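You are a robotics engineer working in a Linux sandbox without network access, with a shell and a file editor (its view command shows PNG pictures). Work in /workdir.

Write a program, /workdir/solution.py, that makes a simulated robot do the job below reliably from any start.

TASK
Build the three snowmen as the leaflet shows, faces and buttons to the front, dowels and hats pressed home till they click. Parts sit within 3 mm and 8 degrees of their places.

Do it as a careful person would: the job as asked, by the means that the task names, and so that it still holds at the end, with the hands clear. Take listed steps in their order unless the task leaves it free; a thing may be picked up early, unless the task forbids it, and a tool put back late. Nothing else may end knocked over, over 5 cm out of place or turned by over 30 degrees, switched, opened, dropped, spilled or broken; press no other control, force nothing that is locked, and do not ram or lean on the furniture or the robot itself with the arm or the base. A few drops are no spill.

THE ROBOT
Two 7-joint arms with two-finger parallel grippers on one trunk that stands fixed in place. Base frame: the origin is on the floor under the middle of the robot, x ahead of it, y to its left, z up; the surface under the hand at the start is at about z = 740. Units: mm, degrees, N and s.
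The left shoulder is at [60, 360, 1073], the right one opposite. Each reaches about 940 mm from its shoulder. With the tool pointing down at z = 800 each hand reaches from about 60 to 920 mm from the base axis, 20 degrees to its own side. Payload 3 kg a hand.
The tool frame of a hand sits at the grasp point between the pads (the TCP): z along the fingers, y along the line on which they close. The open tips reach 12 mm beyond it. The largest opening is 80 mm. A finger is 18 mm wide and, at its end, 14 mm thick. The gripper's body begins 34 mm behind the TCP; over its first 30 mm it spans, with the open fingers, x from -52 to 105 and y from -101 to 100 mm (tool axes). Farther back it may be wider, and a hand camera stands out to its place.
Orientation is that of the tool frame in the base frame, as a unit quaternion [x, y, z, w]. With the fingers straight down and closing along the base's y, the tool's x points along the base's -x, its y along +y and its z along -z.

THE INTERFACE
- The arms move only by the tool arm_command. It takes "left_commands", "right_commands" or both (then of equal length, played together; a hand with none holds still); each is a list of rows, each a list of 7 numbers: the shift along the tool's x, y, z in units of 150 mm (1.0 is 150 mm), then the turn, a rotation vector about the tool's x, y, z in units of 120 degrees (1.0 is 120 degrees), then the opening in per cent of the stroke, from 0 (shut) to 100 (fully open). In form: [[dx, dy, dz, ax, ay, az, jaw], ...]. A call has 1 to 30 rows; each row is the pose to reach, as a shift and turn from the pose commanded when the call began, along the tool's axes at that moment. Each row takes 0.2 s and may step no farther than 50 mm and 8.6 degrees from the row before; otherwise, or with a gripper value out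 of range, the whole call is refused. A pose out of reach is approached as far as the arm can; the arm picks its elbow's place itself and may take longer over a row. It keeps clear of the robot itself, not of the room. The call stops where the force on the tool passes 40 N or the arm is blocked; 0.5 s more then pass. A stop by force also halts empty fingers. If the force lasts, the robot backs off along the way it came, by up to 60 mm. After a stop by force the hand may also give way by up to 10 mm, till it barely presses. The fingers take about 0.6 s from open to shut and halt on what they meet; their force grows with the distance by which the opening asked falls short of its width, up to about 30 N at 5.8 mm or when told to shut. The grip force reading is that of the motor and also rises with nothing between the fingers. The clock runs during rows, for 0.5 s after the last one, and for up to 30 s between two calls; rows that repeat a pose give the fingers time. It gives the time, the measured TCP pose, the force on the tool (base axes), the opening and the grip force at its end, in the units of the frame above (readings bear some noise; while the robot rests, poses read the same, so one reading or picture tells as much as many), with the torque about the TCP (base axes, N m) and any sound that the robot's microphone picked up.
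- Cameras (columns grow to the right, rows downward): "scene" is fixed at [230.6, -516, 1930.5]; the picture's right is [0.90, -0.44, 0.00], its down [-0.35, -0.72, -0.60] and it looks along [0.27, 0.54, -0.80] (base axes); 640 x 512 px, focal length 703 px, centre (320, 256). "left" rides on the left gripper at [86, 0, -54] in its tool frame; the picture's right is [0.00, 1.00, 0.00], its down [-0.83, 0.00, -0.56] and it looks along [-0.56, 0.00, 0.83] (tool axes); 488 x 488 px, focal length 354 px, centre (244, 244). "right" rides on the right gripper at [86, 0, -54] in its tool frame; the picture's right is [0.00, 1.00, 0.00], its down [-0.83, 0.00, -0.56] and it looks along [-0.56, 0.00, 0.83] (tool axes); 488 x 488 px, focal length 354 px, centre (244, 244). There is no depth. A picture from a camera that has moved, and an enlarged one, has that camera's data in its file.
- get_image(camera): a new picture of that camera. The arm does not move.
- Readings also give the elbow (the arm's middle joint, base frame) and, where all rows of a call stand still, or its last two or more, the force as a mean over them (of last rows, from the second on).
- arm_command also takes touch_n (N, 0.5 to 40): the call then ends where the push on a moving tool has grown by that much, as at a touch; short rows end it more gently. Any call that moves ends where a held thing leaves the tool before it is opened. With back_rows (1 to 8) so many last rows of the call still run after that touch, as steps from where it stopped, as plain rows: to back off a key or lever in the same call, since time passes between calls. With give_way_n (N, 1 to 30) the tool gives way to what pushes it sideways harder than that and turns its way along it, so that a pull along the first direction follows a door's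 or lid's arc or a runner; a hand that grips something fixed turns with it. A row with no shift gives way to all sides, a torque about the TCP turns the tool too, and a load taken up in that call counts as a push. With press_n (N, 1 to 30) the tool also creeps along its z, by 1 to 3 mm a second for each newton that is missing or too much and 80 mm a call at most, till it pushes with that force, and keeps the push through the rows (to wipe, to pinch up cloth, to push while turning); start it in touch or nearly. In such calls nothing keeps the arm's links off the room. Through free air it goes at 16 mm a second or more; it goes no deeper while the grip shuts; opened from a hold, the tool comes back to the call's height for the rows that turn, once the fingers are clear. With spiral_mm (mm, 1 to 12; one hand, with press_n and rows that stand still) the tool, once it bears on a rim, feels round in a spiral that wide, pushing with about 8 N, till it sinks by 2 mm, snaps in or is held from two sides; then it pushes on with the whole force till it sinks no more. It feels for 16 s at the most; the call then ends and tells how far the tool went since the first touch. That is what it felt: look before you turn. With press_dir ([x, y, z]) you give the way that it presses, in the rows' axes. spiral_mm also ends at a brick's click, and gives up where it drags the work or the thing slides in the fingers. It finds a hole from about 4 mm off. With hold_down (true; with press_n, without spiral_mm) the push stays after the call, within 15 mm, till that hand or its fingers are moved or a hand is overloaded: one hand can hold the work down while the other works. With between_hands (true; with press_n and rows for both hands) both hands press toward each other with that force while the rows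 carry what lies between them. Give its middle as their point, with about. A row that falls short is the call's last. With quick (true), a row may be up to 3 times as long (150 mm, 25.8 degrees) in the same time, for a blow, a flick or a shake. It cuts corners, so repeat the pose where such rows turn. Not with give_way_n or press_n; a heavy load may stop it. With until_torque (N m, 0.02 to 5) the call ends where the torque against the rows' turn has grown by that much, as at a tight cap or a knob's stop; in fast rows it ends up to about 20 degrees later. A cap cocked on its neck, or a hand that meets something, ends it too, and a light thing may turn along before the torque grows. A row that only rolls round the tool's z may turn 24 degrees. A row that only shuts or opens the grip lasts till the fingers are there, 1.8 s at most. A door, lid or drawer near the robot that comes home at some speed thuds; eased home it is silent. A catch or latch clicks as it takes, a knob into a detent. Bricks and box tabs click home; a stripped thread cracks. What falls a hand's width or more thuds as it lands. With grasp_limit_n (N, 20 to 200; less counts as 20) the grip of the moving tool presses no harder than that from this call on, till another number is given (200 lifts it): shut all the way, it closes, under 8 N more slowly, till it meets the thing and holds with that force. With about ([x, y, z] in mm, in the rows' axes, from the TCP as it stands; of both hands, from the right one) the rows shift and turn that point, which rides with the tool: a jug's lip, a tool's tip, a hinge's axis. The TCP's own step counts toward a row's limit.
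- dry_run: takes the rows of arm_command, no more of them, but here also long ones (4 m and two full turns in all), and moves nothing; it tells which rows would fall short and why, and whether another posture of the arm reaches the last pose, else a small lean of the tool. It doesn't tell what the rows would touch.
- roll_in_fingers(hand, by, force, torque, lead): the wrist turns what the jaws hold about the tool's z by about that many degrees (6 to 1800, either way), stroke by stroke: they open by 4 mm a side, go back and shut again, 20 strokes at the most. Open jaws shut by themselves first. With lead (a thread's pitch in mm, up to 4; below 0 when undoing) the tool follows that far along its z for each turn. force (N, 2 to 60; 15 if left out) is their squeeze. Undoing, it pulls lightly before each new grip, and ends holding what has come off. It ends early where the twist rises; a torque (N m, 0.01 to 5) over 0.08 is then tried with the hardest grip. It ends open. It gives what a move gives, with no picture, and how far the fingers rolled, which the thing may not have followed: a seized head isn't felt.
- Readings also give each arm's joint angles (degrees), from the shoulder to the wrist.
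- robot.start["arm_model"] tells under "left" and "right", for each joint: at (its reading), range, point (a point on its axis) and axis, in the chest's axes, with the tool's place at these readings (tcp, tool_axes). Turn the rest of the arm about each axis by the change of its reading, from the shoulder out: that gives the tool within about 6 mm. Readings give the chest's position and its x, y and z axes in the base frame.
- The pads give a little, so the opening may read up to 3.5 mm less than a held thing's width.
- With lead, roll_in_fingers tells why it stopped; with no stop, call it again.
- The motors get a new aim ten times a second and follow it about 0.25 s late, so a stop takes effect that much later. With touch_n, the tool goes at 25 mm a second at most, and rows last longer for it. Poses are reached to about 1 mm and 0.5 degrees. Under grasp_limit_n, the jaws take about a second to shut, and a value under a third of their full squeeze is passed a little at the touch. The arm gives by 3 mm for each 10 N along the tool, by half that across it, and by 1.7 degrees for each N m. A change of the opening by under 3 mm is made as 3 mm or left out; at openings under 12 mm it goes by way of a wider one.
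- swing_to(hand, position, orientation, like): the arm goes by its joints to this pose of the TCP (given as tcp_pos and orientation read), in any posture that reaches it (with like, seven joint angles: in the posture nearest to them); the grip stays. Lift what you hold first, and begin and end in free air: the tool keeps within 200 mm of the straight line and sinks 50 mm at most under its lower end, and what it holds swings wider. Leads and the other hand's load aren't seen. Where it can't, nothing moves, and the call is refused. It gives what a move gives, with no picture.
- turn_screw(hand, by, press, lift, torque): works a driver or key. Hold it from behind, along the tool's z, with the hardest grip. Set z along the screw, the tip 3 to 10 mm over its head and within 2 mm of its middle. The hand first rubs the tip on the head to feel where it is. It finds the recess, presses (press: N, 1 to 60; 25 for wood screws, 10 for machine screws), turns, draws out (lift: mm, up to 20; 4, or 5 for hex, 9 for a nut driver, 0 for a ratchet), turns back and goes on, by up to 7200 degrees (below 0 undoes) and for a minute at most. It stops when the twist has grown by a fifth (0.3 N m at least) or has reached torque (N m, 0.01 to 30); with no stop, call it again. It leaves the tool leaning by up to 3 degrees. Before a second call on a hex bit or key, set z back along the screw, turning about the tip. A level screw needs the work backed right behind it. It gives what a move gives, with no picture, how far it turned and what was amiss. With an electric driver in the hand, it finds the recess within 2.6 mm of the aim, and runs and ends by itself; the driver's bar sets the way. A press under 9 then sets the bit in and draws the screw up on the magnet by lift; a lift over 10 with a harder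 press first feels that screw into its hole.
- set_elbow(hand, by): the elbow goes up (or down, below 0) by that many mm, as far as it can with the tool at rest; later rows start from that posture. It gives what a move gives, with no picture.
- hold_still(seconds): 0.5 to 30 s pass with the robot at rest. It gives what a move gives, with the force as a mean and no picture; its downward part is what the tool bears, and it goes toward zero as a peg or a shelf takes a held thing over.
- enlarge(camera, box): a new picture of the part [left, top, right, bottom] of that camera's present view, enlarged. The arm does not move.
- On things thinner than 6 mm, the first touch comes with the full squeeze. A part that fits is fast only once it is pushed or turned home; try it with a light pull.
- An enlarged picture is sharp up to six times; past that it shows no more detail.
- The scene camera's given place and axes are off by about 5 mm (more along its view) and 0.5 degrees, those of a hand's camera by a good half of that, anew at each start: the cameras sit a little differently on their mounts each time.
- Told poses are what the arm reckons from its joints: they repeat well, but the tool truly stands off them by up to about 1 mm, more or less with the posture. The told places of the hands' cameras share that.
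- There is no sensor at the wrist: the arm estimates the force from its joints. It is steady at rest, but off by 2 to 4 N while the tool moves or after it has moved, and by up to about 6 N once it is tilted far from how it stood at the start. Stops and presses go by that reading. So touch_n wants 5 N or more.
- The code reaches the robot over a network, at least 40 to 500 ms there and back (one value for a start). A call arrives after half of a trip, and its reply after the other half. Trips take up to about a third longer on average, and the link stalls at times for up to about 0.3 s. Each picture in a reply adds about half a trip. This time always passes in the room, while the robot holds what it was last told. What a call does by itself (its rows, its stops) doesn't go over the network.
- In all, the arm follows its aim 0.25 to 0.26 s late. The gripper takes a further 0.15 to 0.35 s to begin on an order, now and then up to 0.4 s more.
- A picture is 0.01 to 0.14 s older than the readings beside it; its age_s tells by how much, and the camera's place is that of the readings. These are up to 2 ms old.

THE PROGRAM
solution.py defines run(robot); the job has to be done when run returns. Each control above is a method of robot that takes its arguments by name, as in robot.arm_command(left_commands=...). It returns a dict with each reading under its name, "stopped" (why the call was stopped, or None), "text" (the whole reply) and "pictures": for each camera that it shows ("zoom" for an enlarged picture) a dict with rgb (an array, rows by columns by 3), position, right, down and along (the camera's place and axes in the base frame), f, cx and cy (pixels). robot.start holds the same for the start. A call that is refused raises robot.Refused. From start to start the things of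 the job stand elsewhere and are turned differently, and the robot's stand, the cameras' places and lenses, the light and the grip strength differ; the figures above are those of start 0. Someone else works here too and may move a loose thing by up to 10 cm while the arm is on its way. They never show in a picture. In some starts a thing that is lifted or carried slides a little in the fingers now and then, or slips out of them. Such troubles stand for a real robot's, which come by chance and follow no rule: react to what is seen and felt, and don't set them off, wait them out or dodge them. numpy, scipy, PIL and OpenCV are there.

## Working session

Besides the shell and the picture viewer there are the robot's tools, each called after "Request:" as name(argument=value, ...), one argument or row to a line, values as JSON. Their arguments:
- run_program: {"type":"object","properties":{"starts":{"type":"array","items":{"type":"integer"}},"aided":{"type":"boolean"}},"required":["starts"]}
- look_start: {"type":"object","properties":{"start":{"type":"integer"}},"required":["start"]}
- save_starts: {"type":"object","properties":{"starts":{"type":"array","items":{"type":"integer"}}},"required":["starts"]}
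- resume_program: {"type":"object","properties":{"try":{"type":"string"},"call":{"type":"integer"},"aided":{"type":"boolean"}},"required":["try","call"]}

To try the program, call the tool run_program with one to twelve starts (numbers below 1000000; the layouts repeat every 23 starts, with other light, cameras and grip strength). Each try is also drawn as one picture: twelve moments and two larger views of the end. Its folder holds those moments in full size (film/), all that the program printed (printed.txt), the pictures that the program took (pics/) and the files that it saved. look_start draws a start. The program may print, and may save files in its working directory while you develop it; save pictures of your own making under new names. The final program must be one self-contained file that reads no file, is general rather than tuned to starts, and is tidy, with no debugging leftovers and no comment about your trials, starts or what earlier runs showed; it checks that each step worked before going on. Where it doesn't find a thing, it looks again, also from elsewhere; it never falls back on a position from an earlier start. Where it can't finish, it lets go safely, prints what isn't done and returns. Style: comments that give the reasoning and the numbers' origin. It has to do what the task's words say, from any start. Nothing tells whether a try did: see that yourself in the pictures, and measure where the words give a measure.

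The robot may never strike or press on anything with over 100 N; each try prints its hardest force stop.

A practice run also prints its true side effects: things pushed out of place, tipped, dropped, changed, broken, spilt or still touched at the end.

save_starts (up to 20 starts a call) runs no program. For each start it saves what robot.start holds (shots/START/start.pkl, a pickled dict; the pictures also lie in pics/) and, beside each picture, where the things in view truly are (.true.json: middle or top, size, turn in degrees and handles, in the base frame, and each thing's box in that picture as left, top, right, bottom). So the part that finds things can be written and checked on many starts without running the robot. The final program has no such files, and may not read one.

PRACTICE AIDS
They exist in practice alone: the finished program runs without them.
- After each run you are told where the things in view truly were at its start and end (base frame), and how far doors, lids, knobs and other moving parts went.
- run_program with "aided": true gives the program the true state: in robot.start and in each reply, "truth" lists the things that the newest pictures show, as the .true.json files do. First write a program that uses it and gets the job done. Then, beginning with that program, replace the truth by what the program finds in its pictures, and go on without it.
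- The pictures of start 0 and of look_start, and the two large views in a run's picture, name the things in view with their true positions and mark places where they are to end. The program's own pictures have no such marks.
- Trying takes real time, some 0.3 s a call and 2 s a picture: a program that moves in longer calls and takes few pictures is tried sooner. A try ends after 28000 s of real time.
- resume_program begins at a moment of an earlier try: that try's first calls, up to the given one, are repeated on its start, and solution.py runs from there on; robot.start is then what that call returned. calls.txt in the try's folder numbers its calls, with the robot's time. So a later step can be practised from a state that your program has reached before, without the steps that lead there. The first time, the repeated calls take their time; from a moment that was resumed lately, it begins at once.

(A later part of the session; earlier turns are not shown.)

```bash
cd /workdir; cat src/f_arm.py
```

```text
# ---------------------------------------------------------------- one arm

class Trouble(Exception):
    """A step went wrong; the job looks again and tries anew."""


class Arm:
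    """Moves one arm clear of the bench, and takes pictures with its camera."""

    # Starting postures for the search: three elbow swivels, both wrist bends, three rolls of the hand.
    SEEDS = np.array([(-swivel, 20, swivel, 115, bend, 50, roll)
                      for swivel in (-35, 0, 35) for bend in (-50, 50) for roll in (-165, -45, 75)], float)

    def __init__(self, robot, side, bench):
        self.robot, self.side, self.bench = robot, side, bench
        start = robot.start
        self.chain = Chain(start['arm_model'][side], start['chest position'], start['chest axes'])
        self.limbs = self.limb_spheres()
        self.other = None
        self.mount = np.zeros(6)
        # The open fingers, which are white, show in the lower corners of the hand camera's picture. They give
        # its colour cast; their brightness is only half believed, as they may stand in a shadow.
        rgb = start['pictures'][side]['rgb']
        self.white = np.median(np.hstack([rgb[405:425, 2:12], rgb[405:425, 476:486]]).reshape(-1, 3), axis=0)
        self.white = self.white * np.sqrt(200 / self.white[1])
        self.held = self.hold = None        # the thing in the fingers, and its pose in the tool frame
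        self.pick = None                    # where and how it was taken
        self.jaw = self.gripped = WIDEST    # the opening asked for, and that read at the last grasp
        self.shunned = np.zeros((0, 7))     # postures that couldn't be got to, or that have led to a bump
        self.read(start)
        self.aim = self.p, self.R

    def limb_spheres(self):
        """Spheres round the links, as (link, spheres in the model's posture); sizes from pictures."""
        points, axes = self.chain.points, self.chain.axes
        shoulder, bend, elbow, wrist, flange = points[[1, 2, 3, 5, 6]]
        forearm = axes[4] * np.sign(axes[4] @ (wrist - elbow))
        back = -self.chain.tool_axes[:, 2]
        return [(2, np.array([(*shoulder + (bend - shoulder) * share, 65) for share in (0.5, 0.75, 1)])),
                (3, np.array([(*elbow + side * axes[3], 62) for side in (-50, 50)]
                             + [(*wrist - run * forearm, 62) for run in (240, 310, 380)])),
                (4, np.array([(*wrist - run * forearm - side * axes[5], 50)
                              for run, side in ((0, 0), (0, 75), (80, 75), (160, 50))])),
                (5, np.array([(*flange + run * back, 50) for run in (70, 115)]))]

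    def spheres(self, q):
        R, t = self.chain.links(q)
        return np.concatenate([carried(balls, t[:, link], R[:, link]) for link, balls in self.limbs], axis=1)

    def body(self):
        """Spheres round the whole arm as it stands now."""
        hand = np.array([(0, y, -70, 50) for y in (-65, 0, 65)] + [(0, 0, -15, 55), (85, 0, -65, 30)], float)
        return np.vstack([self.spheres(self.q)[0], carried(hand, self.p, self.R)])

    def read(self, reply):
        self.p = np.array(reply[self.side + '_tcp_pos'], float)
        self.R = Rotation.from_quat(reply[self.side + '_orientation']).as_matrix()
        self.q = np.array(reply[self.side + '_joint angles'], float)
        self.width, self.squeeze = reply[self.side + '_grip_width'], reply[self.side + '_finger_force']
        if self.held:
            self.held.p, self.held.R = self.p + self.R @ self.hold[0], self.R @ self.hold[1]
        return reply

    def has_lost(self):
        """The fingers close further once a hard part has left them; a soft one pushes back with about 2 N."""
        return self.squeeze < 0.55 if self.held.shape.is_soft else self.width < self.gripped / 2

    # ---- planning

    def limb_room(self, q):
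        """Clearance of the links, less 15 mm since the elbow doesn't follow the plan exactly."""
        balls, others = self.spheres(q), np.vstack([TRUNK, self.other.body(), self.bench.balls([self.held])])
        return np.minimum(self.bench.room(balls), between(balls, others)) - 15

    def clearance(self, q):
        """Clearance of the whole arm and what it holds, in each posture."""
        p, R = self.chain.tool(q)
        hand = carried(np.array([(0, y, -60, 75) for y in (-50, 50)], float), p, R)
        least = [self.limb_room(q), between(hand, np.vstack([TRUNK, self.other.body()])),
                 self.bench.hand_room(p, R, max(self.jaw, self.width), [self.held])]
        if self.held:
            balls = carried(carried(self.held.shape.balls, *self.hold), p, R)
            least += [self.bench.room(balls), between(balls, self.bench.balls([self.held]))]
        return np.min(least, axis=0)

    def reaches(self, p, R):
        """A quick first test of tool poses, by the wrist, which lies 207 mm behind the TCP.

        It has to be within the 807 mm that the arm's links add up to, and clear of the furniture.
        """
        wrist = p - 207 * R[..., 2]
        room = np.min([box.distance(self.bench.local(wrist)) for box in OBSTACLES], axis=0)
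        return (np.linalg.norm(wrist - self.chain.points[1], axis=-1) < 800) & (room > 60)

    def postures(self, p, R, way=()):
        """For each tool pose: a posture that reaches it, and its cost (inf if there is none).

        With `way`, a list of shifts from the poses, the tool has to pass all these places in straight
        moves, and the posture is that at the last. The cost is seconds of travel plus a toll for strained joints.
        """
        chain = self.chain
        wrist = p - 207 * R[:, :, 2] - chain.points[1]
        heading = np.degrees(np.arctan2(wrist[:, 1], wrist[:, 0])) * chain.axes[0, 2]
        seeds = self.SEEDS + heading[:, None, None] * np.eye(7)[0]
        seeds = np.concatenate([seeds, np.broadcast_to(self.q, (len(p), 1, 7))], axis=1)
        pose = np.repeat(np.nonzero(self.reaches(p, R))[0], seeds.shape[1])
        q, toll = seeds[np.unique(pose)].reshape(-1, 7), np.zeros(len(pose))
        best, cost = np.zeros((len(p), 7)), np.full(len(p), np.inf)
        for i, shift in enumerate([0, *way]):
            if not len(q):
                return best, cost
            q, miss = chain.solve(q, (p + shift)[pose], R[pose], 6 if i else 24, keep=6 if i else 9)
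            pose, q, toll = (values[miss < 1] for values in (pose, q, toll))
            if len(q):
                room = self.limb_room(q)
                margin = np.minimum(q - chain.low, chain.high - q)
                strain = (np.maximum(0, 25 - margin) ** 2).sum(axis=1) / 100
                strain += np.maximum(0, 30 - room) / 15 + np.maximum(0, 8 - room)
                toll = np.maximum(toll, strain)
                pose, q, toll = (values[room > 0] for values in (pose, q, toll))
        # Postures near the seeds' plain one keep the elbow up and the moves between them short.
        total = toll + np.abs(q - self.q).max(axis=1, initial=0) / 40 + (np.abs(q[:, 2]) + np.abs(q[:, 4]) / 2) / 60
        total += np.maximum(0, np.abs(q[:, 2]) - 75) / 4 + 40 * (cdist(q, self.shunned, 'chebyshev') < 14).sum(axis=1)
        for i in np.argsort(-total):
            best[pose[i]], cost[pose[i]] = q[i], total[i]
        return best, cost

    def swing_room(self, a, b):
        """Least clearance while the joints go straight from a to b, but for that near a tight start or end."""
        q = np.linspace(a, b, 3 + int(np.abs(b - a).max() / 2))     # 2 degrees move the hand by up to 30 mm
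        room = self.clearance(q)
        at_ends, tight = room[[0, -1]], np.minimum(room[1:], room[:-1]) < 30
        if room.min() > 0 and tight.any():
            finer = np.linspace(q[:-1][tight], q[1:][tight], 5)[1:4].reshape(-1, 7)
            q, room = np.vstack([q, finer]), np.append(room, self.clearance(finer))
        # The arm strays from the line by next to nothing at its ends, and the more the farther from them.
        due = (at_ends - 1.5 + 0.5 * cdist(q, [a, b], 'chebyshev')).min(axis=1)
        return room[room < due].min(initial=FAR)

    def detours(self, goal, spread, random):
        """Postures at both ends of a swing and in between, with the tool raised and moved aside by chance."""
        shares = np.vstack([np.zeros((8, 7)), np.ones((8, 7)), random.uniform(0.1, 0.9, (16, 7))])
        q = self.q + (goal - self.q) * shares
        p, R = self.chain.tool(q)
        p += random.normal(0, spread, p.shape) + random.uniform(20, 240, (len(p), 1)) * Z
        return self.chain.solve(q + random.normal(0, spread / 8, q.shape), p, R, 8, keep=6)[0]

    def route(self, goal, refused=()):
        """The quickest chain of free swings to a posture. Where it finds none, it tries wider and passes closer."""
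        random = np.random.default_rng(len(refused))
        nodes, rooms = np.array([self.q, goal]), {}
        for spread, margin in (0, 22), (20, 22), (50, 22), (70, 16), (90, 11), (90, 7), (120, 4):
            if spread:
                nodes = np.vstack([nodes, self.detours(goal, spread, random)])
            room = self.clearance(nodes)
            seconds = 1.5 + cdist(nodes, nodes, 'chebyshev') / 40       # as timed: 40 degrees a second
            seconds[2 + np.nonzero(room[2:] < margin)[0]] = np.inf
            for ends in refused:
                start, end = cdist(ends, nodes, 'chebyshev') < 4
                seconds[np.ix_(end, start)] = np.inf
            # Only the swings of the best chain so far are tested; 60 tests take about a second.
            for _ in range(60):
                before = dijkstra(seconds, indices=1, return_predecessors=True)[1]
                if before[0] < 0:
                    break
                path = [0]
                while path[-1] != 1:
                    path.append(before[path[-1]])
                for a, b in zip(path, path[1:]):
                    if (a, b) not in rooms:
                        rooms[a, b] = self.swing_room(nodes[a], nodes[b])
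                    if rooms[a, b] < margin:
                        seconds[b, a] = np.inf
                        break
                else:
                    return [q for a, b in zip(path, path[1:]) for q in self.split(nodes[a], nodes[b])]
        self.shun(goal)
        raise Trouble('no free way for the arm')

    def split(self, a, b):
        """A swing in as many parts as keep the tool within the 200 mm aside and 50 mm down that swing_to allows.

        The robot may also change the tool's lean evenly and not as the joints would; the two have to be alike.
        """
        p, R = self.chain.tool(np.linspace(a, b, 15))
        aside = np.linalg.norm(p - np.linspace(p[0], p[-1], 15), axis=1).max()
        down = p[[0, -1], 2].min() - p[:, 2].min()
        if aside < 170 and down < 35 and angle(R[:, 2], np.linspace(R[0, 2], R[-1, 2], 15)).max() < 4:
            return [b]
        return self.split(a, (a + b) / 2) + self.split((a + b) / 2, b)

    # ---- moving

    def swing(self, goal):
        """Goes through free air to a posture, by another way if the robot refuses one."""
        refused = []
        while len(refused) < 4:
            for q in self.route(goal, refused):
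                (p,), (R,) = self.chain.tool(q)
                try:
                    reply = self.read(self.robot.swing_to(hand=self.side, position=p.tolist(), like=q.tolist(),
                                                          orientation=Rotation.from_matrix(R).as_quat().tolist()))
                except self.robot.Refused:
                    refused.append([self.q, q])
                    break
                self.aim = (self.p, self.R) if reply['stopped'] else (p, R)
                if reply['stopped']:
                    if 'left the tool' not in reply['stopped']:
                        self.shun(goal)
                    raise Trouble(reply['stopped'])
            else:
                return
        self.shun(goal)
        raise Trouble('the robot refuses the way')

    def shun(self, q):
        self.shunned = np.vstack([self.shunned, q])

    def line(self, p, R=None, pace=30.0, jaw=None, **options):
        """Goes straight to a pose by `pace` mm a row at most, there sets the opening if one is given."""
        p0, R0 = self.aim
        R = R0 if R is None else R
        shift, spin = (p - p0) @ R0, turn_between(R0, R) @ R0
        count = int(min(np.ceil(max(np.linalg.norm(shift) / pace, np.linalg.norm(spin) / 6)), 29))
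        steps = [((i + 1) / count, self.jaw) for i in range(count)]
        if jaw is not None or not steps:
            self.jaw = self.jaw if jaw is None else min(jaw, WIDEST)
            steps.append((1, self.jaw))
        rows = [[*(share * shift / 150).tolist(), *(share * spin / 120).tolist(), 100 * float(opening) / WIDEST]
                for share, opening in steps]
        reply = self.read(self.robot.arm_command(**{self.side + '_commands': rows}, **options))
        # Rows count from the pose last commanded; a stop or a press makes that the pose reached.
        self.aim = (self.p, self.R) if reply['stopped'] or 'press_n' in options else (p, R)
        return reply

    def feel(self, p, R=None, force=7, pace=30.0):
        """Goes straight toward a pose till it meets something.

        The force reading jumps by some newtons as a move begins, so a stop far from the goal is tried again.
        """
        last = np.inf
        while True:
            reply = self.line(p, R, pace, touch_n=force)
            left = np.linalg.norm(self.p - p)
            if not reply['stopped'] or left < 3 or left > last - 1.5 or 'left the tool' in reply['stopped']:
                return reply
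            last = left

    def holding(self, p, R):
        """The tool's pose when the part that it holds has this one."""
        tool = R @ self.hold[1].T
        return p - tool @ self.hold[0], tool

    def grip(self, jaw):
        return self.line(self.aim[0], jaw=jaw)

    def pinch(self, width):
        """Grips a soft part with about 2 N. Where the fingers overshoot or press too little, they open and try again."""
        for share in 0.91, 0.895, 0.895, 0.88:
            replies = [self.grip(jaw) for jaw in (width + 1, share * width, share * width)]
            if self.width > (share - 0.01) * width and self.squeeze > 1.4 and not replies[-1]['stopped']:
                return

    # ---- looking

    def view(self, point=None, radius=None):
        """A picture from this hand: the whole one, or one enlarged to show `radius` round a point."""
        if point is None:
            reply = self.robot.get_image(camera=self.side)
        else:
            lean = self.R @ turn(Y, -CAMERA_LEAN)
            local = (point - self.p - self.R @ CAMERA_PLACE) @ lean
            half = int(np.clip(354 * (radius + 4) / max(local[2], 1), 42, 244))
            middle = np.clip(244 + 354 * np.array([local[1], -local[0]]) / max(local[2], 1), half, 488 - half)
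            left, top = int(middle[0]) - half, int(middle[1]) - half
            reply = self.robot.enlarge(camera=self.side, box=[left, top, left + 2 * half, top + 2 * half])
        return self.seen(reply['pictures'][self.side if point is None else 'zoom'])

    def seen(self, picture):
        """The camera is placed by the tool's reading, so that the arm's own small errors cancel in a grasp."""
        view = View(dict(picture, position=self.p + self.R @ CAMERA_PLACE), self.mount, self.white)
        for box in fingers(self.width):
            grown = box.middle + (box.grid() - box.middle) * (1 + 1.2 / box.half)
            view.paint(view.robot, self.p + grown @ self.R.T, 1)
        others = self.other.body()
        view.discs(view.robot, others, np.ones(len(others)))
        view.hide(self.bench.balls())
        return view

    def camera_poses(self, point, azimuth, elevation, distance):
        """Tool poses whose camera looks at the point along these headings and dips; both ways up."""
        R = np.concatenate([hand_axes(azimuth + 180, elevation - 90 + CAMERA_LEAN),
                            hand_axes(azimuth, 90 - elevation + CAMERA_LEAN)])
        sight = np.tile(direction(azimuth, -elevation) * np.reshape(distance, (-1, 1)), (2, 1))
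        return point - sight - R @ CAMERA_PLACE, R
```

```bash
cd /workdir; cat src/g_plan.py
```

```text
# ---------------------------------------------------------------- choosing a grasp

# Where on the pads (tool x, y, z) a part may be held: their middle, or nearer the tips to keep those off the table.
PAD_SPOTS = np.array([(0, 0, 3), (0, 0, 6), (-3.5, 0, 6.5), (3.5, 0, 6.5), (0, 0, 8.5), (-5, 0, 9), (5, 0, 9),
                      (-6, 0, 9.8), (6, 0, 9.8)])
TALLEST_TIP = BASE_TOP - SOCKET_DEPTH + max(DOWEL_LENGTH.values())
HOVER = 55.0        # from this high over a part on the table the open fingers clear all beads


class Holds(namedtuple('Holds', 'p R toll')):
    """Poses of a part in the tool frame, and a toll for each. All tolls and costs are reckoned in seconds."""

    def take(self, rows):
        return Holds(self.p[rows], self.R[rows], self.toll[rows])


def holds_on(thing, level, height, width, cramped):
    """Ways to close the fingers on a part at that height; for a bead, those from above it in orientation `level`.

    In a cramped place it may also be taken with the very tips, and a bead with the hand leaning farther to its side.
    """
    shape = thing.shape
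    if shape.is_bead:
        pitches, rolls, spots = (-36, -24, -12, 0, 12, 24, 33, 39, 45, 51, 57), (0, -9, 9), PAD_SPOTS[:4]
        if cramped:
            pitches, rolls, spots = pitches + (-33, -30, -27, -18, 48, 54, 61), (0, -7, 7, -14, 14), PAD_SPOTS[1:]
        R = np.swapaxes(hand_axes(*grid(np.arange(5, 360, 10), pitches, rolls)), 1, 2) @ level
        R = R[np.abs(R[:, 1, 2]) < 0.72]           # not on the flat ends
    else:
        R, spots = turn(Y, np.arange(0, 360, 6)), PAD_SPOTS
        if cramped and shape.kind != 'dowel':
            spots = np.vstack([spots, [(x, 0, z) for x in (-6, -3, 0, 3, 6) for z in (12, 14.5)]])
    spot, i = grid(range(len(spots)), range(len(R)))
    p, R = spots[spot] - height * R[i, :, 2], R[i]
    toll = np.sum((spots[spot] - PAD_SPOTS[0]) ** 2, axis=1) / 12 + abs(height) / 10
    if shape.is_bead and thing.oriented:
        # A pad that closes on a button would push the bead askew. So would one that closes on an edge
        # between its twelve facets, which lie round its waist at 15, 45, ... degrees from the face.
        edgewise = np.abs(np.degrees(np.arctan2(R[:, 1, 1], R[:, 1, 0])) % 30 - 15)
        toll += 0.6 * edgewise + 15 * np.abs(R[:, 1, 2]).clip(0, 0.2)
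        toll += 4 * (np.abs(R[:, 1] @ unit([place for _, place in shape.marks]).T).max(axis=1) > 0.92)
    # What stands out beyond the pads, a nose or a brim, has to pass the fingers, and a dowel's end the palm.
    balls = carried(shape.balls if thing.oriented else shape.balls[:1], p, R)
    proud = np.abs(balls[..., 1]) + balls[..., 3] > width / 2 + 0.5
    room = np.min([box.distance(balls[..., :3]) for box in fingers(width)], axis=0) - balls[..., 3]
    palm = HAND[0].distance(balls[..., :3]) - balls[..., 3]
    return Holds(p, R, toll).take(~(proud & (room < 1.5) | (palm < 0.5)).any(axis=1))


def awkwardness(R):
    """A toll for the tool's lean; inf where the camera or the hand's side would be lower than the fingers."""
    up = R[..., 2, :]
    pitch, roll = np.degrees(np.arctan2(up[..., 0], -up[..., 2])), np.abs(90 - angle(up, Y))
    return np.where((pitch > -39) & (pitch < 67) & (roll < 22), ((pitch - 8) / 35) ** 2 + roll / 10, np.inf)


def tightness(room):
    """A toll for a clearance (mm): none from 6 mm on, and more than a second grasp costs where it is next to nothing."""
    return np.where(room > 0.2, 0.7 * np.maximum(0, 6 - room) ** 2, np.inf)


def rise_from(bench, shape, p):
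    """How far a part at p has to rise to be free: on the base, till it is above all dowels."""
    if shape.kind == 'dowel' or min(np.linalg.norm((p - bench.socket(colour))[:2]) for colour in COLOURS) > 8:
        return HOVER
    return max(HOVER, TALLEST_TIP + 14 - p[2] - shape.low)


Choice = namedtuple('Choice', 'cost row p R rise posture')


class Station:
    """Tool poses at one end of a carry: a row for each hold, a column for each pose (p, R) of the part there.

    The tool comes straight down by `rise`, after a level move of `aside` mm toward its camera's side.
    """

    def __init__(self, arm, holds, p, R, gap, rise=HOVER, aside=0.0, skip=(), toll=0.0):
        self.arm, self.gap, self.rise, self.aside, self.skip = arm, gap, rise, aside, skip
        self.R = R @ np.swapaxes(holds.R, 1, 2)[:, None]
        self.p = p - np.einsum('hvij,hj->hvi', self.R, holds.p)
        self.hope = toll + awkwardness(self.R)
        for height in 0, rise:
            likely = np.isfinite(self.hope)
            self.hope[likely] += np.where(arm.reaches(self.p[likely] + height * Z, self.R[likely]), 0, np.inf)
        likely = np.isfinite(self.hope)
        self.hope[likely] += tightness(arm.bench.hand_room(self.p[likely], self.R[likely], gap, skip))
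        self.cost = np.full(self.hope.shape, np.inf)
        self.postures = np.zeros(self.hope.shape + (7,))
        self.solved = np.zeros(self.hope.shape, bool)

    def solve(self, row_toll=0.0, count=120):
        """Works out the arm's postures and the whole way down for the most promising poses not yet solved."""
        rank = np.where(self.solved, np.inf, self.hope + np.reshape(row_toll, (-1, 1)))
        chosen = np.argsort(rank, axis=None)[:min(count, np.isfinite(rank).sum())]
        at = np.unravel_index(chosen, rank.shape)
        p, R, bench = self.p[at], self.R[at], self.arm.bench
        way = [height * Z for height in np.linspace(0, self.rise, 2 + int(self.rise / 60))[1:]]
        way.append(way[-1] - self.aside * unit(R[:, :, 0] * (1, 1, 0)))
        self.postures[at], seconds = self.arm.postures(p, R, way)
        sweep = [bench.hand_room(p + shift, R, self.gap, self.skip) for shift in [9 * Z, 19 * Z, 32 * Z] + way[:-2]]
        sweep += [bench.hand_room(p + shift, R, WIDEST, self.skip) for shift in way[-2:]]
        self.cost[at] = self.hope[at] + seconds + tightness(np.min(sweep, axis=0)) / 2
        self.solved[at] = True

    def choice(self, row):
        column = self.cost[row].argmin()
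        return Choice(self.cost[row, column], row, self.p[row, column], self.R[row, column], self.rise,
                      self.postures[row, column])

    def best(self, row_toll=0.0):
        """The cheapest pose that the arm can take; its cost, which includes the row's toll, is inf if there is none."""
        for _ in range(4):
            self.solve(row_toll)
            total = self.cost.min(axis=1) + row_toll
            if np.isfinite(total.min()):
                break
        return self.choice(total.argmin())._replace(cost=total.min())


def spins(shape):
    """The turns about its axis that leave a part the same."""
    return turn(Z, [0] if shape.is_bead else np.arange(0, 360, 15))


def where_it_lies(arm, thing, holds, gap):
    R = thing.R if thing.shape.is_bead else hand_level(thing.R[:, 2])
    return Station(arm, holds, thing.p, R @ spins(thing.shape), gap, rise_from(arm.bench, thing.shape, thing.p))


def hand_level(axis):
    """An orientation with that z and a level y, so that fingers along y close level."""
    return turn(Z, np.degrees(np.arctan2(axis[1], axis[0]))) @ turn(Y, angle(axis, Z))


def on_its_seat(arm, thing, holds, gap):
    """On the snowman. The hand first stands aside, so that its camera sees the dowel's tip past the part."""
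    shape = thing.shape
    p, R = arm.bench.seat(shape)
    aside = 0 if shape.kind == 'dowel' else shape.radius + 32
    toll = np.maximum(0, -holds.R[:, :1, 2]) * 10       # a low camera would judge distances badly
    if shape.kind == 'dowel':
        toll += 6 * (holds.R[:, :1, 2] > 0.68)          # and one that looks along a dowel has the fingers before the socket
    return Station(arm, holds, p, R @ spins(shape), gap, rise_from(arm.bench, shape, p), aside, [thing], toll)


def open_spots(arm, thing, count):
    """Places on the table with much room round them, near the base and the part; each with a toll."""
    bench = arm.bench
    x, y = grid(np.arange(-280, 100, 20), np.arange(-400, 440, 20))
    spots = bench.origin + np.column_stack([x, y, 0 * x]) @ bench.axes.T
    ground = bench.ground(spots[:, None] + circle(45, 8))
    spots[:, 2] = ground[:, 0]
    balls = np.column_stack([spots + 25 * Z, 0 * x])[:, None]
    room = np.min([cdist(balls[:, 0, :3], bench.balls([thing])[:, :3]).min(axis=1, initial=200)]
                  + [box.distance(bench.local(balls[:, 0, :3])) for box in OBSTACLES], axis=0)
    # Seen from above, the arm is handiest some 450 mm from its shoulder, and as far from the trunk at least.
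    handy = np.abs(np.linalg.norm((spots - arm.chain.points[1])[:, :2], axis=1) - 450)
    toll = (np.maximum(0, 130 - room) / 20) ** 2 + (handy / 100) ** 2 + np.linalg.norm(spots - thing.p, axis=1) / 300
    toll += (np.maximum(0, 480 - np.linalg.norm(spots[:, :2], axis=1)) / 30) ** 2
    toll[(np.ptp(ground, axis=1) > 0) | (room < 60)] = np.inf
    chosen, tolls = [], []
    for _ in range(count):
        chosen.append(spots[toll.argmin()])
        tolls.append(toll.min())
        toll[np.linalg.norm(spots - chosen[-1], axis=1) < 90] = np.inf
    return np.array(chosen), np.array(tolls)


def ways_to_lie(thing, holds, gap):
    """For each hold, the best way to lay the part down, a toll for what is then left to right, and the whole toll."""
    shape = thing.shape
    # A hat tips over only at some 55 degrees and a scarf at more, so let go at less they stand up again.
    rest, roll = grid(shape.rests + [14, 28, 42] * (shape.kind in ('hat', 'scarf')), (0, -20, 20, -40, 40))
    # Turned by `spin` about its axis, it leaves the hand nearest to upright.
    up = direction(0, -80) @ holds.R
    spin = 180 - np.degrees(np.arctan2(up[:, 1], up[:, 0]))
    lying = turn(Y, rest) @ turn(Z, (spin[:, None] + roll) * (rest > 0))
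    tool = lying @ np.swapaxes(holds.R, 1, 2)[:, None]
    corners = np.vstack([box.grid() for box in HAND + fingers(gap)])
    corners = corners[ConvexHull(corners).vertices] - holds.p[:, None]
    lowest = shape.stand(turn(Y, rest)) + (tool[..., 2, :] @ np.swapaxes(corners, 1, 2)).min(axis=2)
    # A further grasp takes some 30 s and rights a part by about 90 degrees.
    toll = 8 * (rest > 0) + rest / 3 + np.zeros_like(lowest)
    if shape.is_bead and thing.oriented:
        # Face down it would roll, and a nose to the side is where the next grasp needs a pad.
        _, sideways, up = np.moveaxis(lying[..., 0], -1, 0)
        toll += 25 * np.maximum(0, -up - 0.4)
        toll += (30 if shape.kind == 'head' else 5) * sideways ** 2 * np.sin(np.radians(rest))
    whole = toll + awkwardness(tool) + tightness(lowest)
    best = np.arange(len(toll)), whole.argmin(axis=1)
    return lying[best], toll[best], whole[best]


def on_the_table(arm, thing, holds, gap):
    """On an open spot, as upright as each hold allows, and turned so that the next grasp is an easy one."""
    shape, (lying, tilt_toll, _) = thing.shape, ways_to_lie(thing, holds, gap)
    spots, spot_tolls = open_spots(arm, thing, 3)
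    spot, yaw = grid(range(len(spots)), np.arange(0, 360, 15))
    # The next grasp comes aslant from the side of the face, or of the top if the part isn't upright yet.
    aslant = hand_axes(yaw + 180, 45)
    ahead = arm.postures(spots[spot] + 20 * Z, aslant, [HOVER * Z])[1]
    ahead = np.minimum(ahead - min(ahead.min(), 1e3), 25) / 2
    ahead += tightness(arm.bench.hand_room(spots[spot] + 25 * Z, aslant, WIDEST, [thing]) + 1).clip(0, 12)
    p = spots[spot] + shape.stand(lying)[:, None, None] * Z
    return Station(arm, holds, p, turn(Z, yaw) @ lying[:, None], gap, skip=[thing],
                   toll=tilt_toll[:, None] + spot_tolls[spot] - spot_tolls[0] + ahead)


Plan = namedtuple('Plan', 'cost pick hold width gap destination')


def plan_carry(arm, thing, destination, cramped):
    """The best grasp that is free both where the part lies and at the destination, or None."""
    plans = []
    level = arm.bench.seat(thing.shape)[1] if destination is on_its_seat else thing.R
    for height, width in thing.shape.grips:
        holds, gap = holds_on(thing, level, height, width, cramped), width + (6 if cramped else 12)
        if not len(holds.p):
            continue
        if destination is on_its_seat:
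            hope = on_its_seat(arm, thing, holds, gap).hope.min(axis=1)
        else:
            hope = ways_to_lie(thing, holds, gap)[2]
        holds, hope = holds.take(np.isfinite(hope)), hope[np.isfinite(hope)]
        pick = where_it_lies(arm, thing, holds, gap)
        for _ in range(5):
            pick.solve(holds.toll + hope)
            so_far = holds.toll + pick.cost.min(axis=1, initial=np.inf)
            rows = np.argsort(so_far + hope)[:min(10, np.isfinite(so_far + hope).sum())]
            if len(rows):
                place = destination(arm, thing, holds.take(rows), gap).best(so_far[rows])
                row, hope[rows] = rows[place.row], np.inf
                if np.isfinite(place.cost):
                    plans.append(Plan(place.cost, pick.choice(row), holds.take(row), width, gap, destination))
                    break
        if plans:
            break
    return plans[0] if plans else None


def plan_move(arm, thing, to_seat=True):
    """Straight to its seat if that is as good as by way of the table, which costs a second grasp; or None."""
    for cramped in False, True:
        direct = plan_carry(arm, thing, on_its_seat, cramped) if to_seat and thing.named and thing.oriented else None
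        detour = 18 + 15 * thing.moves
        if direct and direct.cost < detour + 8:
            return direct
        staged = plan_carry(arm, thing, on_the_table, cramped)
        if direct or staged:
            return direct if not staged or direct and direct.cost < staged.cost + detour else staged
    return None
```

```bash
cd /workdir; sed -n 1,300p src/h_job.py
```

```text
# ---------------------------------------------------------------- the job

# Places (from the base) over which pictures are taken: first the usual ones, then the rest of the table.
SURVEY = {'left': [(-70, 330), (170, 340), (90, 60), (-170, 110)], 'right': [(70, -290)]}
SEARCH = [(-240, 380), (-240, 100), (-240, -170), (-200, -420), (0, 440), (290, 220), (40, -120), (230, -370)]
PARK = {'left': (400, 480, 1050), 'right': (480, -300, 1050)}     # before each shoulder, out of the other arm's way
ALL_ROUND = np.arange(0, 360, 15)


class Job:
    def __init__(self, robot):
        self.robot, self.bench = robot, Bench()
        self.arms = left, right = Arm(robot, 'left', self.bench), Arm(robot, 'right', self.bench)
        left.other, right.other = right, left
        self.focus = np.zeros(3)        # where the part in question was last known to be

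    # ---- arms

    def park(self, arm):
        place = np.array([PARK[arm.side]], float)
        if np.linalg.norm(arm.p - place) > 10:
            (q,), (cost,) = arm.postures(place, hand_axes([180], [0]))
            if np.isinf(cost):
                raise Trouble(f'the {arm.side} arm cannot park')
            arm.swing(q)

    def arms_for(self, point):
        """The arms, the better one for that place first. Both reach the base and what lies just right of it."""
        return self.arms if self.bench.local(point)[1] > -140 else self.arms[::-1]

    def face(self, point, azimuths, elevations, distances, arms=None, size=10.0, skip=(), toll=None):
        """Brings a camera to look at the point from one of these sides, with a free view of `size` mm round it."""
        bench = self.bench
        for arm in arms or self.arms_for(point):
            self.park(arm.other)
            p, R = arm.camera_poses(point, *grid(azimuths, elevations, distances))
            sight = p + R @ CAMERA_PLACE - point
            runs = np.arange(size + 8, 150, 12)
            cone = np.concatenate([point + unit(sight)[:, None] * runs[:, None],
                                   np.broadcast_to(size * (1 - runs / 220)[:, None], (len(p), len(runs), 1))], axis=2)
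            hidden = -np.minimum(bench.room(cone, OBSTACLES), between(cone, bench.balls(skip)))
            cost = np.maximum(hidden, 0) / 2 + (toll(unit(sight)) if toll else 0)
            cost[~arm.reaches(p, R) | (bench.hand_room(p, R, WIDEST) < 14)] = np.inf
            best = np.argsort(cost)[:min(100, np.isfinite(cost).sum())]
            q, seconds = arm.postures(p[best], R[best])
            if np.isfinite(seconds).any():
                arm.swing(q[(cost[best] + seconds).argmin()])
                return arm
        raise Trouble('no place for the camera')

    # ---- getting to know the bench

    def locate_base(self):
        """The rings in a start picture; where the arms hide them, both hands step to the right till they show."""
        pictures = self.robot.start['pictures']
        for _ in range(3):
            for view in [arm.seen(pictures[arm.side]) for arm in self.arms] + [View(pictures['scene'])]:
                found = find_base(view)
                if found:
                    self.bench.origin, self.bench.axes = found
                    return
            for arm in self.arms[::-1]:
                arm.line(arm.p - 130 * Y)
            pictures = {name: self.robot.get_image(camera=name)['pictures'][name] for name in pictures}
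        raise Trouble('the base is not to be seen')

    def calibrate(self, arm):
        """Pictures of the rings from above, from both sides and from near by show how the camera is mounted."""
        views, spread = [], np.array([-20, 0, 20])
        for azimuth, elevation, distance in (0, 82, 380), (90, 60, 270), (0, 56, 200), (-90, 60, 270), (0, 40, 300), (0, 75, 230):
            middle = self.bench.point(0, 0, BASE_TOP)
            try:
                self.face(middle, azimuth + spread, elevation + spread / 4, [distance], [arm],
                          toll=lambda sight: angle(-sight, direction(azimuth, -elevation)) / 8)
            except Trouble:
                continue
            views.append(arm.view(middle, 115 if views else 170))
            if len(views) == 1:
                self.bench.origin, self.bench.axes = find_base(views[0]) or (self.bench.origin, self.bench.axes)
            result = len(views) >= 4 and calibrate(views, self.bench)
            if result:
                arm.mount, self.bench.origin, self.bench.axes = result
                return
        raise Trouble(f'the {arm.side} camera does not see the rings well enough')

    def survey(self, spot, distance=370):
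        point = self.bench.point(*spot, TABLE_TOP + 10)
        arm = self.face(point, ALL_ROUND[::2], (66, 76, 86), [distance], toll=lambda sight: 12 * (1 - sight[:, 2]))
        view = arm.view()
        observe(self.bench, view)
        return view

    # ---- finding a part

    def candidates(self, shape, tolerance):
        """The part itself, or else the unnamed ones of its sort and about its size, the likeliest first."""
        if self.bench.known(shape):
            return [self.bench.known(shape)]
        alike = [other for other in SHAPES.values() if other.kind == shape.kind]
        if shape.is_bead:
            alike = [other for other in BEAD_SHAPES if abs(other.radius - shape.radius) <= tolerance]
        things = [thing for thing in self.bench.things if not thing.named and thing.shape in alike]
        return sorted(things, key=lambda thing: (thing.examined, thing.moves + thing.hemmed_in,
                                                 abs(thing.shape.radius - shape.radius)))

    def find(self, shape):
        """The part, seen from near by; or a bead that may be it, but has to be moved before it can be read."""
        bench, focus = self.bench, self.focus
        spots = [spot for side in SURVEY.values() for spot in side] + SEARCH
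        spots = [bench.local(focus)[:2]] + sorted(spots, key=lambda spot: np.linalg.norm(bench.local(focus)[:2] - spot))
        strays, tried = [], np.zeros((0, 3))        # patches of its colour that no known part explains
        for looks in range(45):
            things = self.candidates(shape, 2.1 if looks < 4 or spots else 20)
            if things and things[0].examined:
                self.focus = things[0].p
                return things[0]
            try:
                if things:
                    self.examine(things[0])
                elif strays:
                    place = strays.pop(0)
                    if np.count_nonzero(cdist([place], tried) < 25) < 2:
                        tried = np.vstack([tried, place])
                        self.examine_part(shape, place)
                elif spots:
                    view = self.survey(spots.pop(0), 320)
                    patches = [] if shape.is_bead else patches_of(view, shape, open_table(view, bench))
                    strays = sorted((view.at_height(uv, TABLE_TOP + 20) for uv in patches),
                                    key=lambda place: np.linalg.norm(place - focus))[:3]
                else:
                    break
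            except Trouble as trouble:
                print(f'While looking for the {shape.name}: {trouble}')
        return None

    def examine(self, thing):
        bench, thing.examined, self.focus = self.bench, True, thing.p
        if thing.shape.is_bead:
            self.examine_bead(thing)
        elif thing.named and bench.engaged(thing):
            self.inspect(thing, self.arms)
        elif not thing.is_standing_dowel():
            # It is looked for anew, as a far picture may have mistaken it.
            bench.things.remove(thing)
            seen = self.examine_part(thing.shape, thing.p)
            if seen:
                seen.moves, seen.hemmed_in = thing.moves, thing.hemmed_in
        elif thing.pixel > 0.7:
            observe(bench, self.face(thing.p, ALL_ROUND, (42, 52), (170, 210), skip=[thing]).view())

    def examine_part(self, shape, place):
        """Close pictures from two or three sides show a scarf, hat or dowel however it lies. Returns it, or None."""
        bench, views = self.bench, []
        shapes = [shape] + [other for other in SHAPES.values()
                            if other.kind == shape.kind == 'hat' and other is not shape and not bench.known(other)]
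        # The hand has to keep off it though it isn't known yet.
        blank = Thing(SHAPES['ball', 'red'], place, np.eye(3))

        def toll(sight):
            return sum(np.maximum(0, 60 - angle(sight, view.eye - place)) / 3 for view in views) + 3 * sight[:, 2]

        for _ in range(3):
            bench.things.append(blank)
            try:
                arm = self.face(place, ALL_ROUND, (42, 55, 68), (170, 210), size=20, skip=[blank], toll=toll)
            finally:
                bench.things.remove(blank)
            views.append(arm.view())
            thing = read_part(bench, views, shapes, place)
            if thing:
                thing.examined, thing.pixel = True, views[-1].pixel(thing.p)
                bench.things.append(thing)
                return thing
        return None

    def examine_bead(self, thing):
        """Walks the camera round a bead till its hole and its spots have shown what it is and how it lies."""
        bench, views = self.bench, []
        thing.oriented = False

        def toll(sight):
            """Toward the face if there is a hint of it, and away from the sides seen already."""
            novelty = np.min([85 + 0 * sight[:, 0]] + [angle(sight, view.eye - thing.p) for view in views], axis=0)
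            if thing.hint is None:
                return -novelty / 5 + 4 * sight[:, 2]
            return -np.minimum(novelty, 25) / 2 + angle(sight, thing.hint + 0.5 * Z) / 5

        while len(views) < 5 and not thing.oriented:
            arm = self.face(thing.p, ALL_ROUND, (30, 42, 60), (165, 220), size=thing.shape.radius, skip=[thing], toll=toll)
            views.append(arm.view(thing.p, thing.shape.radius + 18))
            views[-1].hide(bench.balls([thing]))
            thing.hint, thing.pixel = None, 0.4
            if read_bead(bench, views, thing, [shape for shape in BEAD_SHAPES if not bench.known(shape)]) < 0.4:
                bench.things.remove(thing)
                observe(bench, arm.view())
                return

    # ---- carrying a part

    def grasp(self, arm, thing, plan):
        bench, R, rise = self.bench, plan.pick.R, plan.pick.rise * Z
        arm.swing(plan.pick.posture)
        observe(bench, arm.view())
        if thing not in bench.things:
            raise Trouble('it is no longer where it was')
        p = thing.p - R @ plan.hold.p
        if bench.hand_room(p[None], R[None], plan.gap)[0] < -0.8:
            raise Trouble('something is in the way of the fingers')
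        arm.line(p + rise, R, jaw=plan.gap)
        arm.feel(p, R, 8)
        landed = np.linalg.norm(arm.p - p) < 3
        if landed and thing.shape.is_soft:
            arm.pinch(plan.width)       # a scarf's 9.5 mm hole squashes with it, and has to take the dowel
        elif landed:
            arm.grip(0)
        else:
            arm.shun(plan.pick.posture)
        # The pads give, so the opening reads up to 3.5 mm less than a hard part's width.
        if not (landed and arm.squeeze > 0.8 and -5.5 < arm.width - plan.width < 3):
            thing.examined, thing.pixel = False, np.inf
            arm.grip(plan.gap)
            arm.line(p + rise, R, jaw=WIDEST)
            raise Trouble('the fingers did not close on it' if landed else 'the hand met something')
        # The fingers have drawn it to their middle.
        offset = (thing.p - arm.p) @ arm.R
        offset[1] = plan.hold.p[1]
        arm.held, arm.hold = thing, (offset, arm.R.T @ thing.R if thing.shape.is_bead else plan.hold.R)
        thing.p, thing.R = arm.p + arm.R @ offset, arm.R @ arm.hold[1]
        arm.gripped, arm.pick = arm.width, plan.pick._replace(p=p)

    def lift(self, arm, rise):
        """Guarded, since a part that sticks on its dowel would take the light base with it."""
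        top = arm.aim[0] + rise * Z
        arm.feel(top, force=9) if rise > HOVER else arm.line(top)
        if arm.has_lost() or arm.p[2] < top[2] - 5:
            raise Trouble('it did not come up with the hand')

    def approach(self, arm, destination, gap):
        """Carries the part to over its destination, by the hold it really has."""
        choice = destination(arm, arm.held, Holds(arm.hold[0][None], arm.hold[1][None], 0), gap).best()
        if np.isinf(choice.cost):
            raise Trouble('it cannot be put there as it is held')
        arm.swing(choice.posture)
        if arm.has_lost():
            raise Trouble('it has slipped out')
        return choice

    def gauge_hold(self, arm, view, play=0.9):
        """Measures how the part sits in the fingers. It may have slid down, and sideways by about `play` mm."""
        thing = arm.held
        shape = thing.shape
        view.hide(self.bench.balls([thing]))

        def fitted(slack, up=Z, drop=0, tilt=0):
            return fit(shape.pieces, thing.p - drop * up, turn(arm.R[:, 1], tilt) @ thing.R, [view], 4.0,
                       slack, align(Z, up), tilt_slack=0.01 if shape.is_bead else 4)

        # One picture shows distance badly, so the hold is trusted unless a slid one fits clearly better.
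        best = fitted([0.6 if play else 0.2] * 3)
        if play:
            up_at_pick = arm.R @ arm.pick.R[2]
            ups = [Z, up_at_pick] if angle(up_at_pick, Z) > 15 else [Z]
            starts = product(ups, (0, 6, -6), [0] if shape.is_bead or best.support > 0.6 else (-14, -7, 0, 7, 14))
            slid = max((fitted((play, play, 6), *start) for start in starts), key=lambda result: result.support)
            best = slid if slid.support > best.support + 0.1 else best
        if best.support < 0.3:
            return
        R = best.R
        if shape.is_bead:
            axis, clear = find_hole([view], best.p, shape.radius, R[:, 2], 16)
            # The grasp itself is truer than this measure, unless the bead has turned by some degrees.
            if clear > 0.5 and angle(axis, R[:, 2]) > 3:
                R = align(R[:, 2], axis) @ R
        thing.p, thing.R = best.p, R
        arm.hold = (thing.p - arm.p) @ arm.R, arm.R.T @ R

    def release(self, arm, gap, rise):
        thing, arm.held = arm.held, None
        arm.line(arm.p, jaw=gap)        # aiming where it is takes the push off before the fingers open
        arm.line(arm.aim[0] + rise * Z, jaw=WIDEST)
        return thing

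    def set_down(self, arm, gap):
        bench, thing = self.bench, arm.held
        for _ in range(3):
            choice = self.approach(arm, on_the_table, gap)
            p, R, view = thing.p - choice.rise * Z, thing.R, arm.view()
            self.gauge_hold(arm, view)
            observe(bench, view, thing)
            if bench.hand_room(choice.p[None], choice.R[None], gap, [thing])[0] > 0 and between(
                    carried(thing.shape.balls, p, R)[None], bench.balls([thing]))[0] > 5:
                break
        else:
            raise Trouble('no spot on the table is free')
        p[2] = bench.ground(p) + thing.shape.stand(R)
        arm.feel(*arm.holding(p - 0.7 * Z, R))
        thing.p, self.focus = np.append(thing.p[:2], p[2]), p
        self.release(arm, gap, choice.rise)
```

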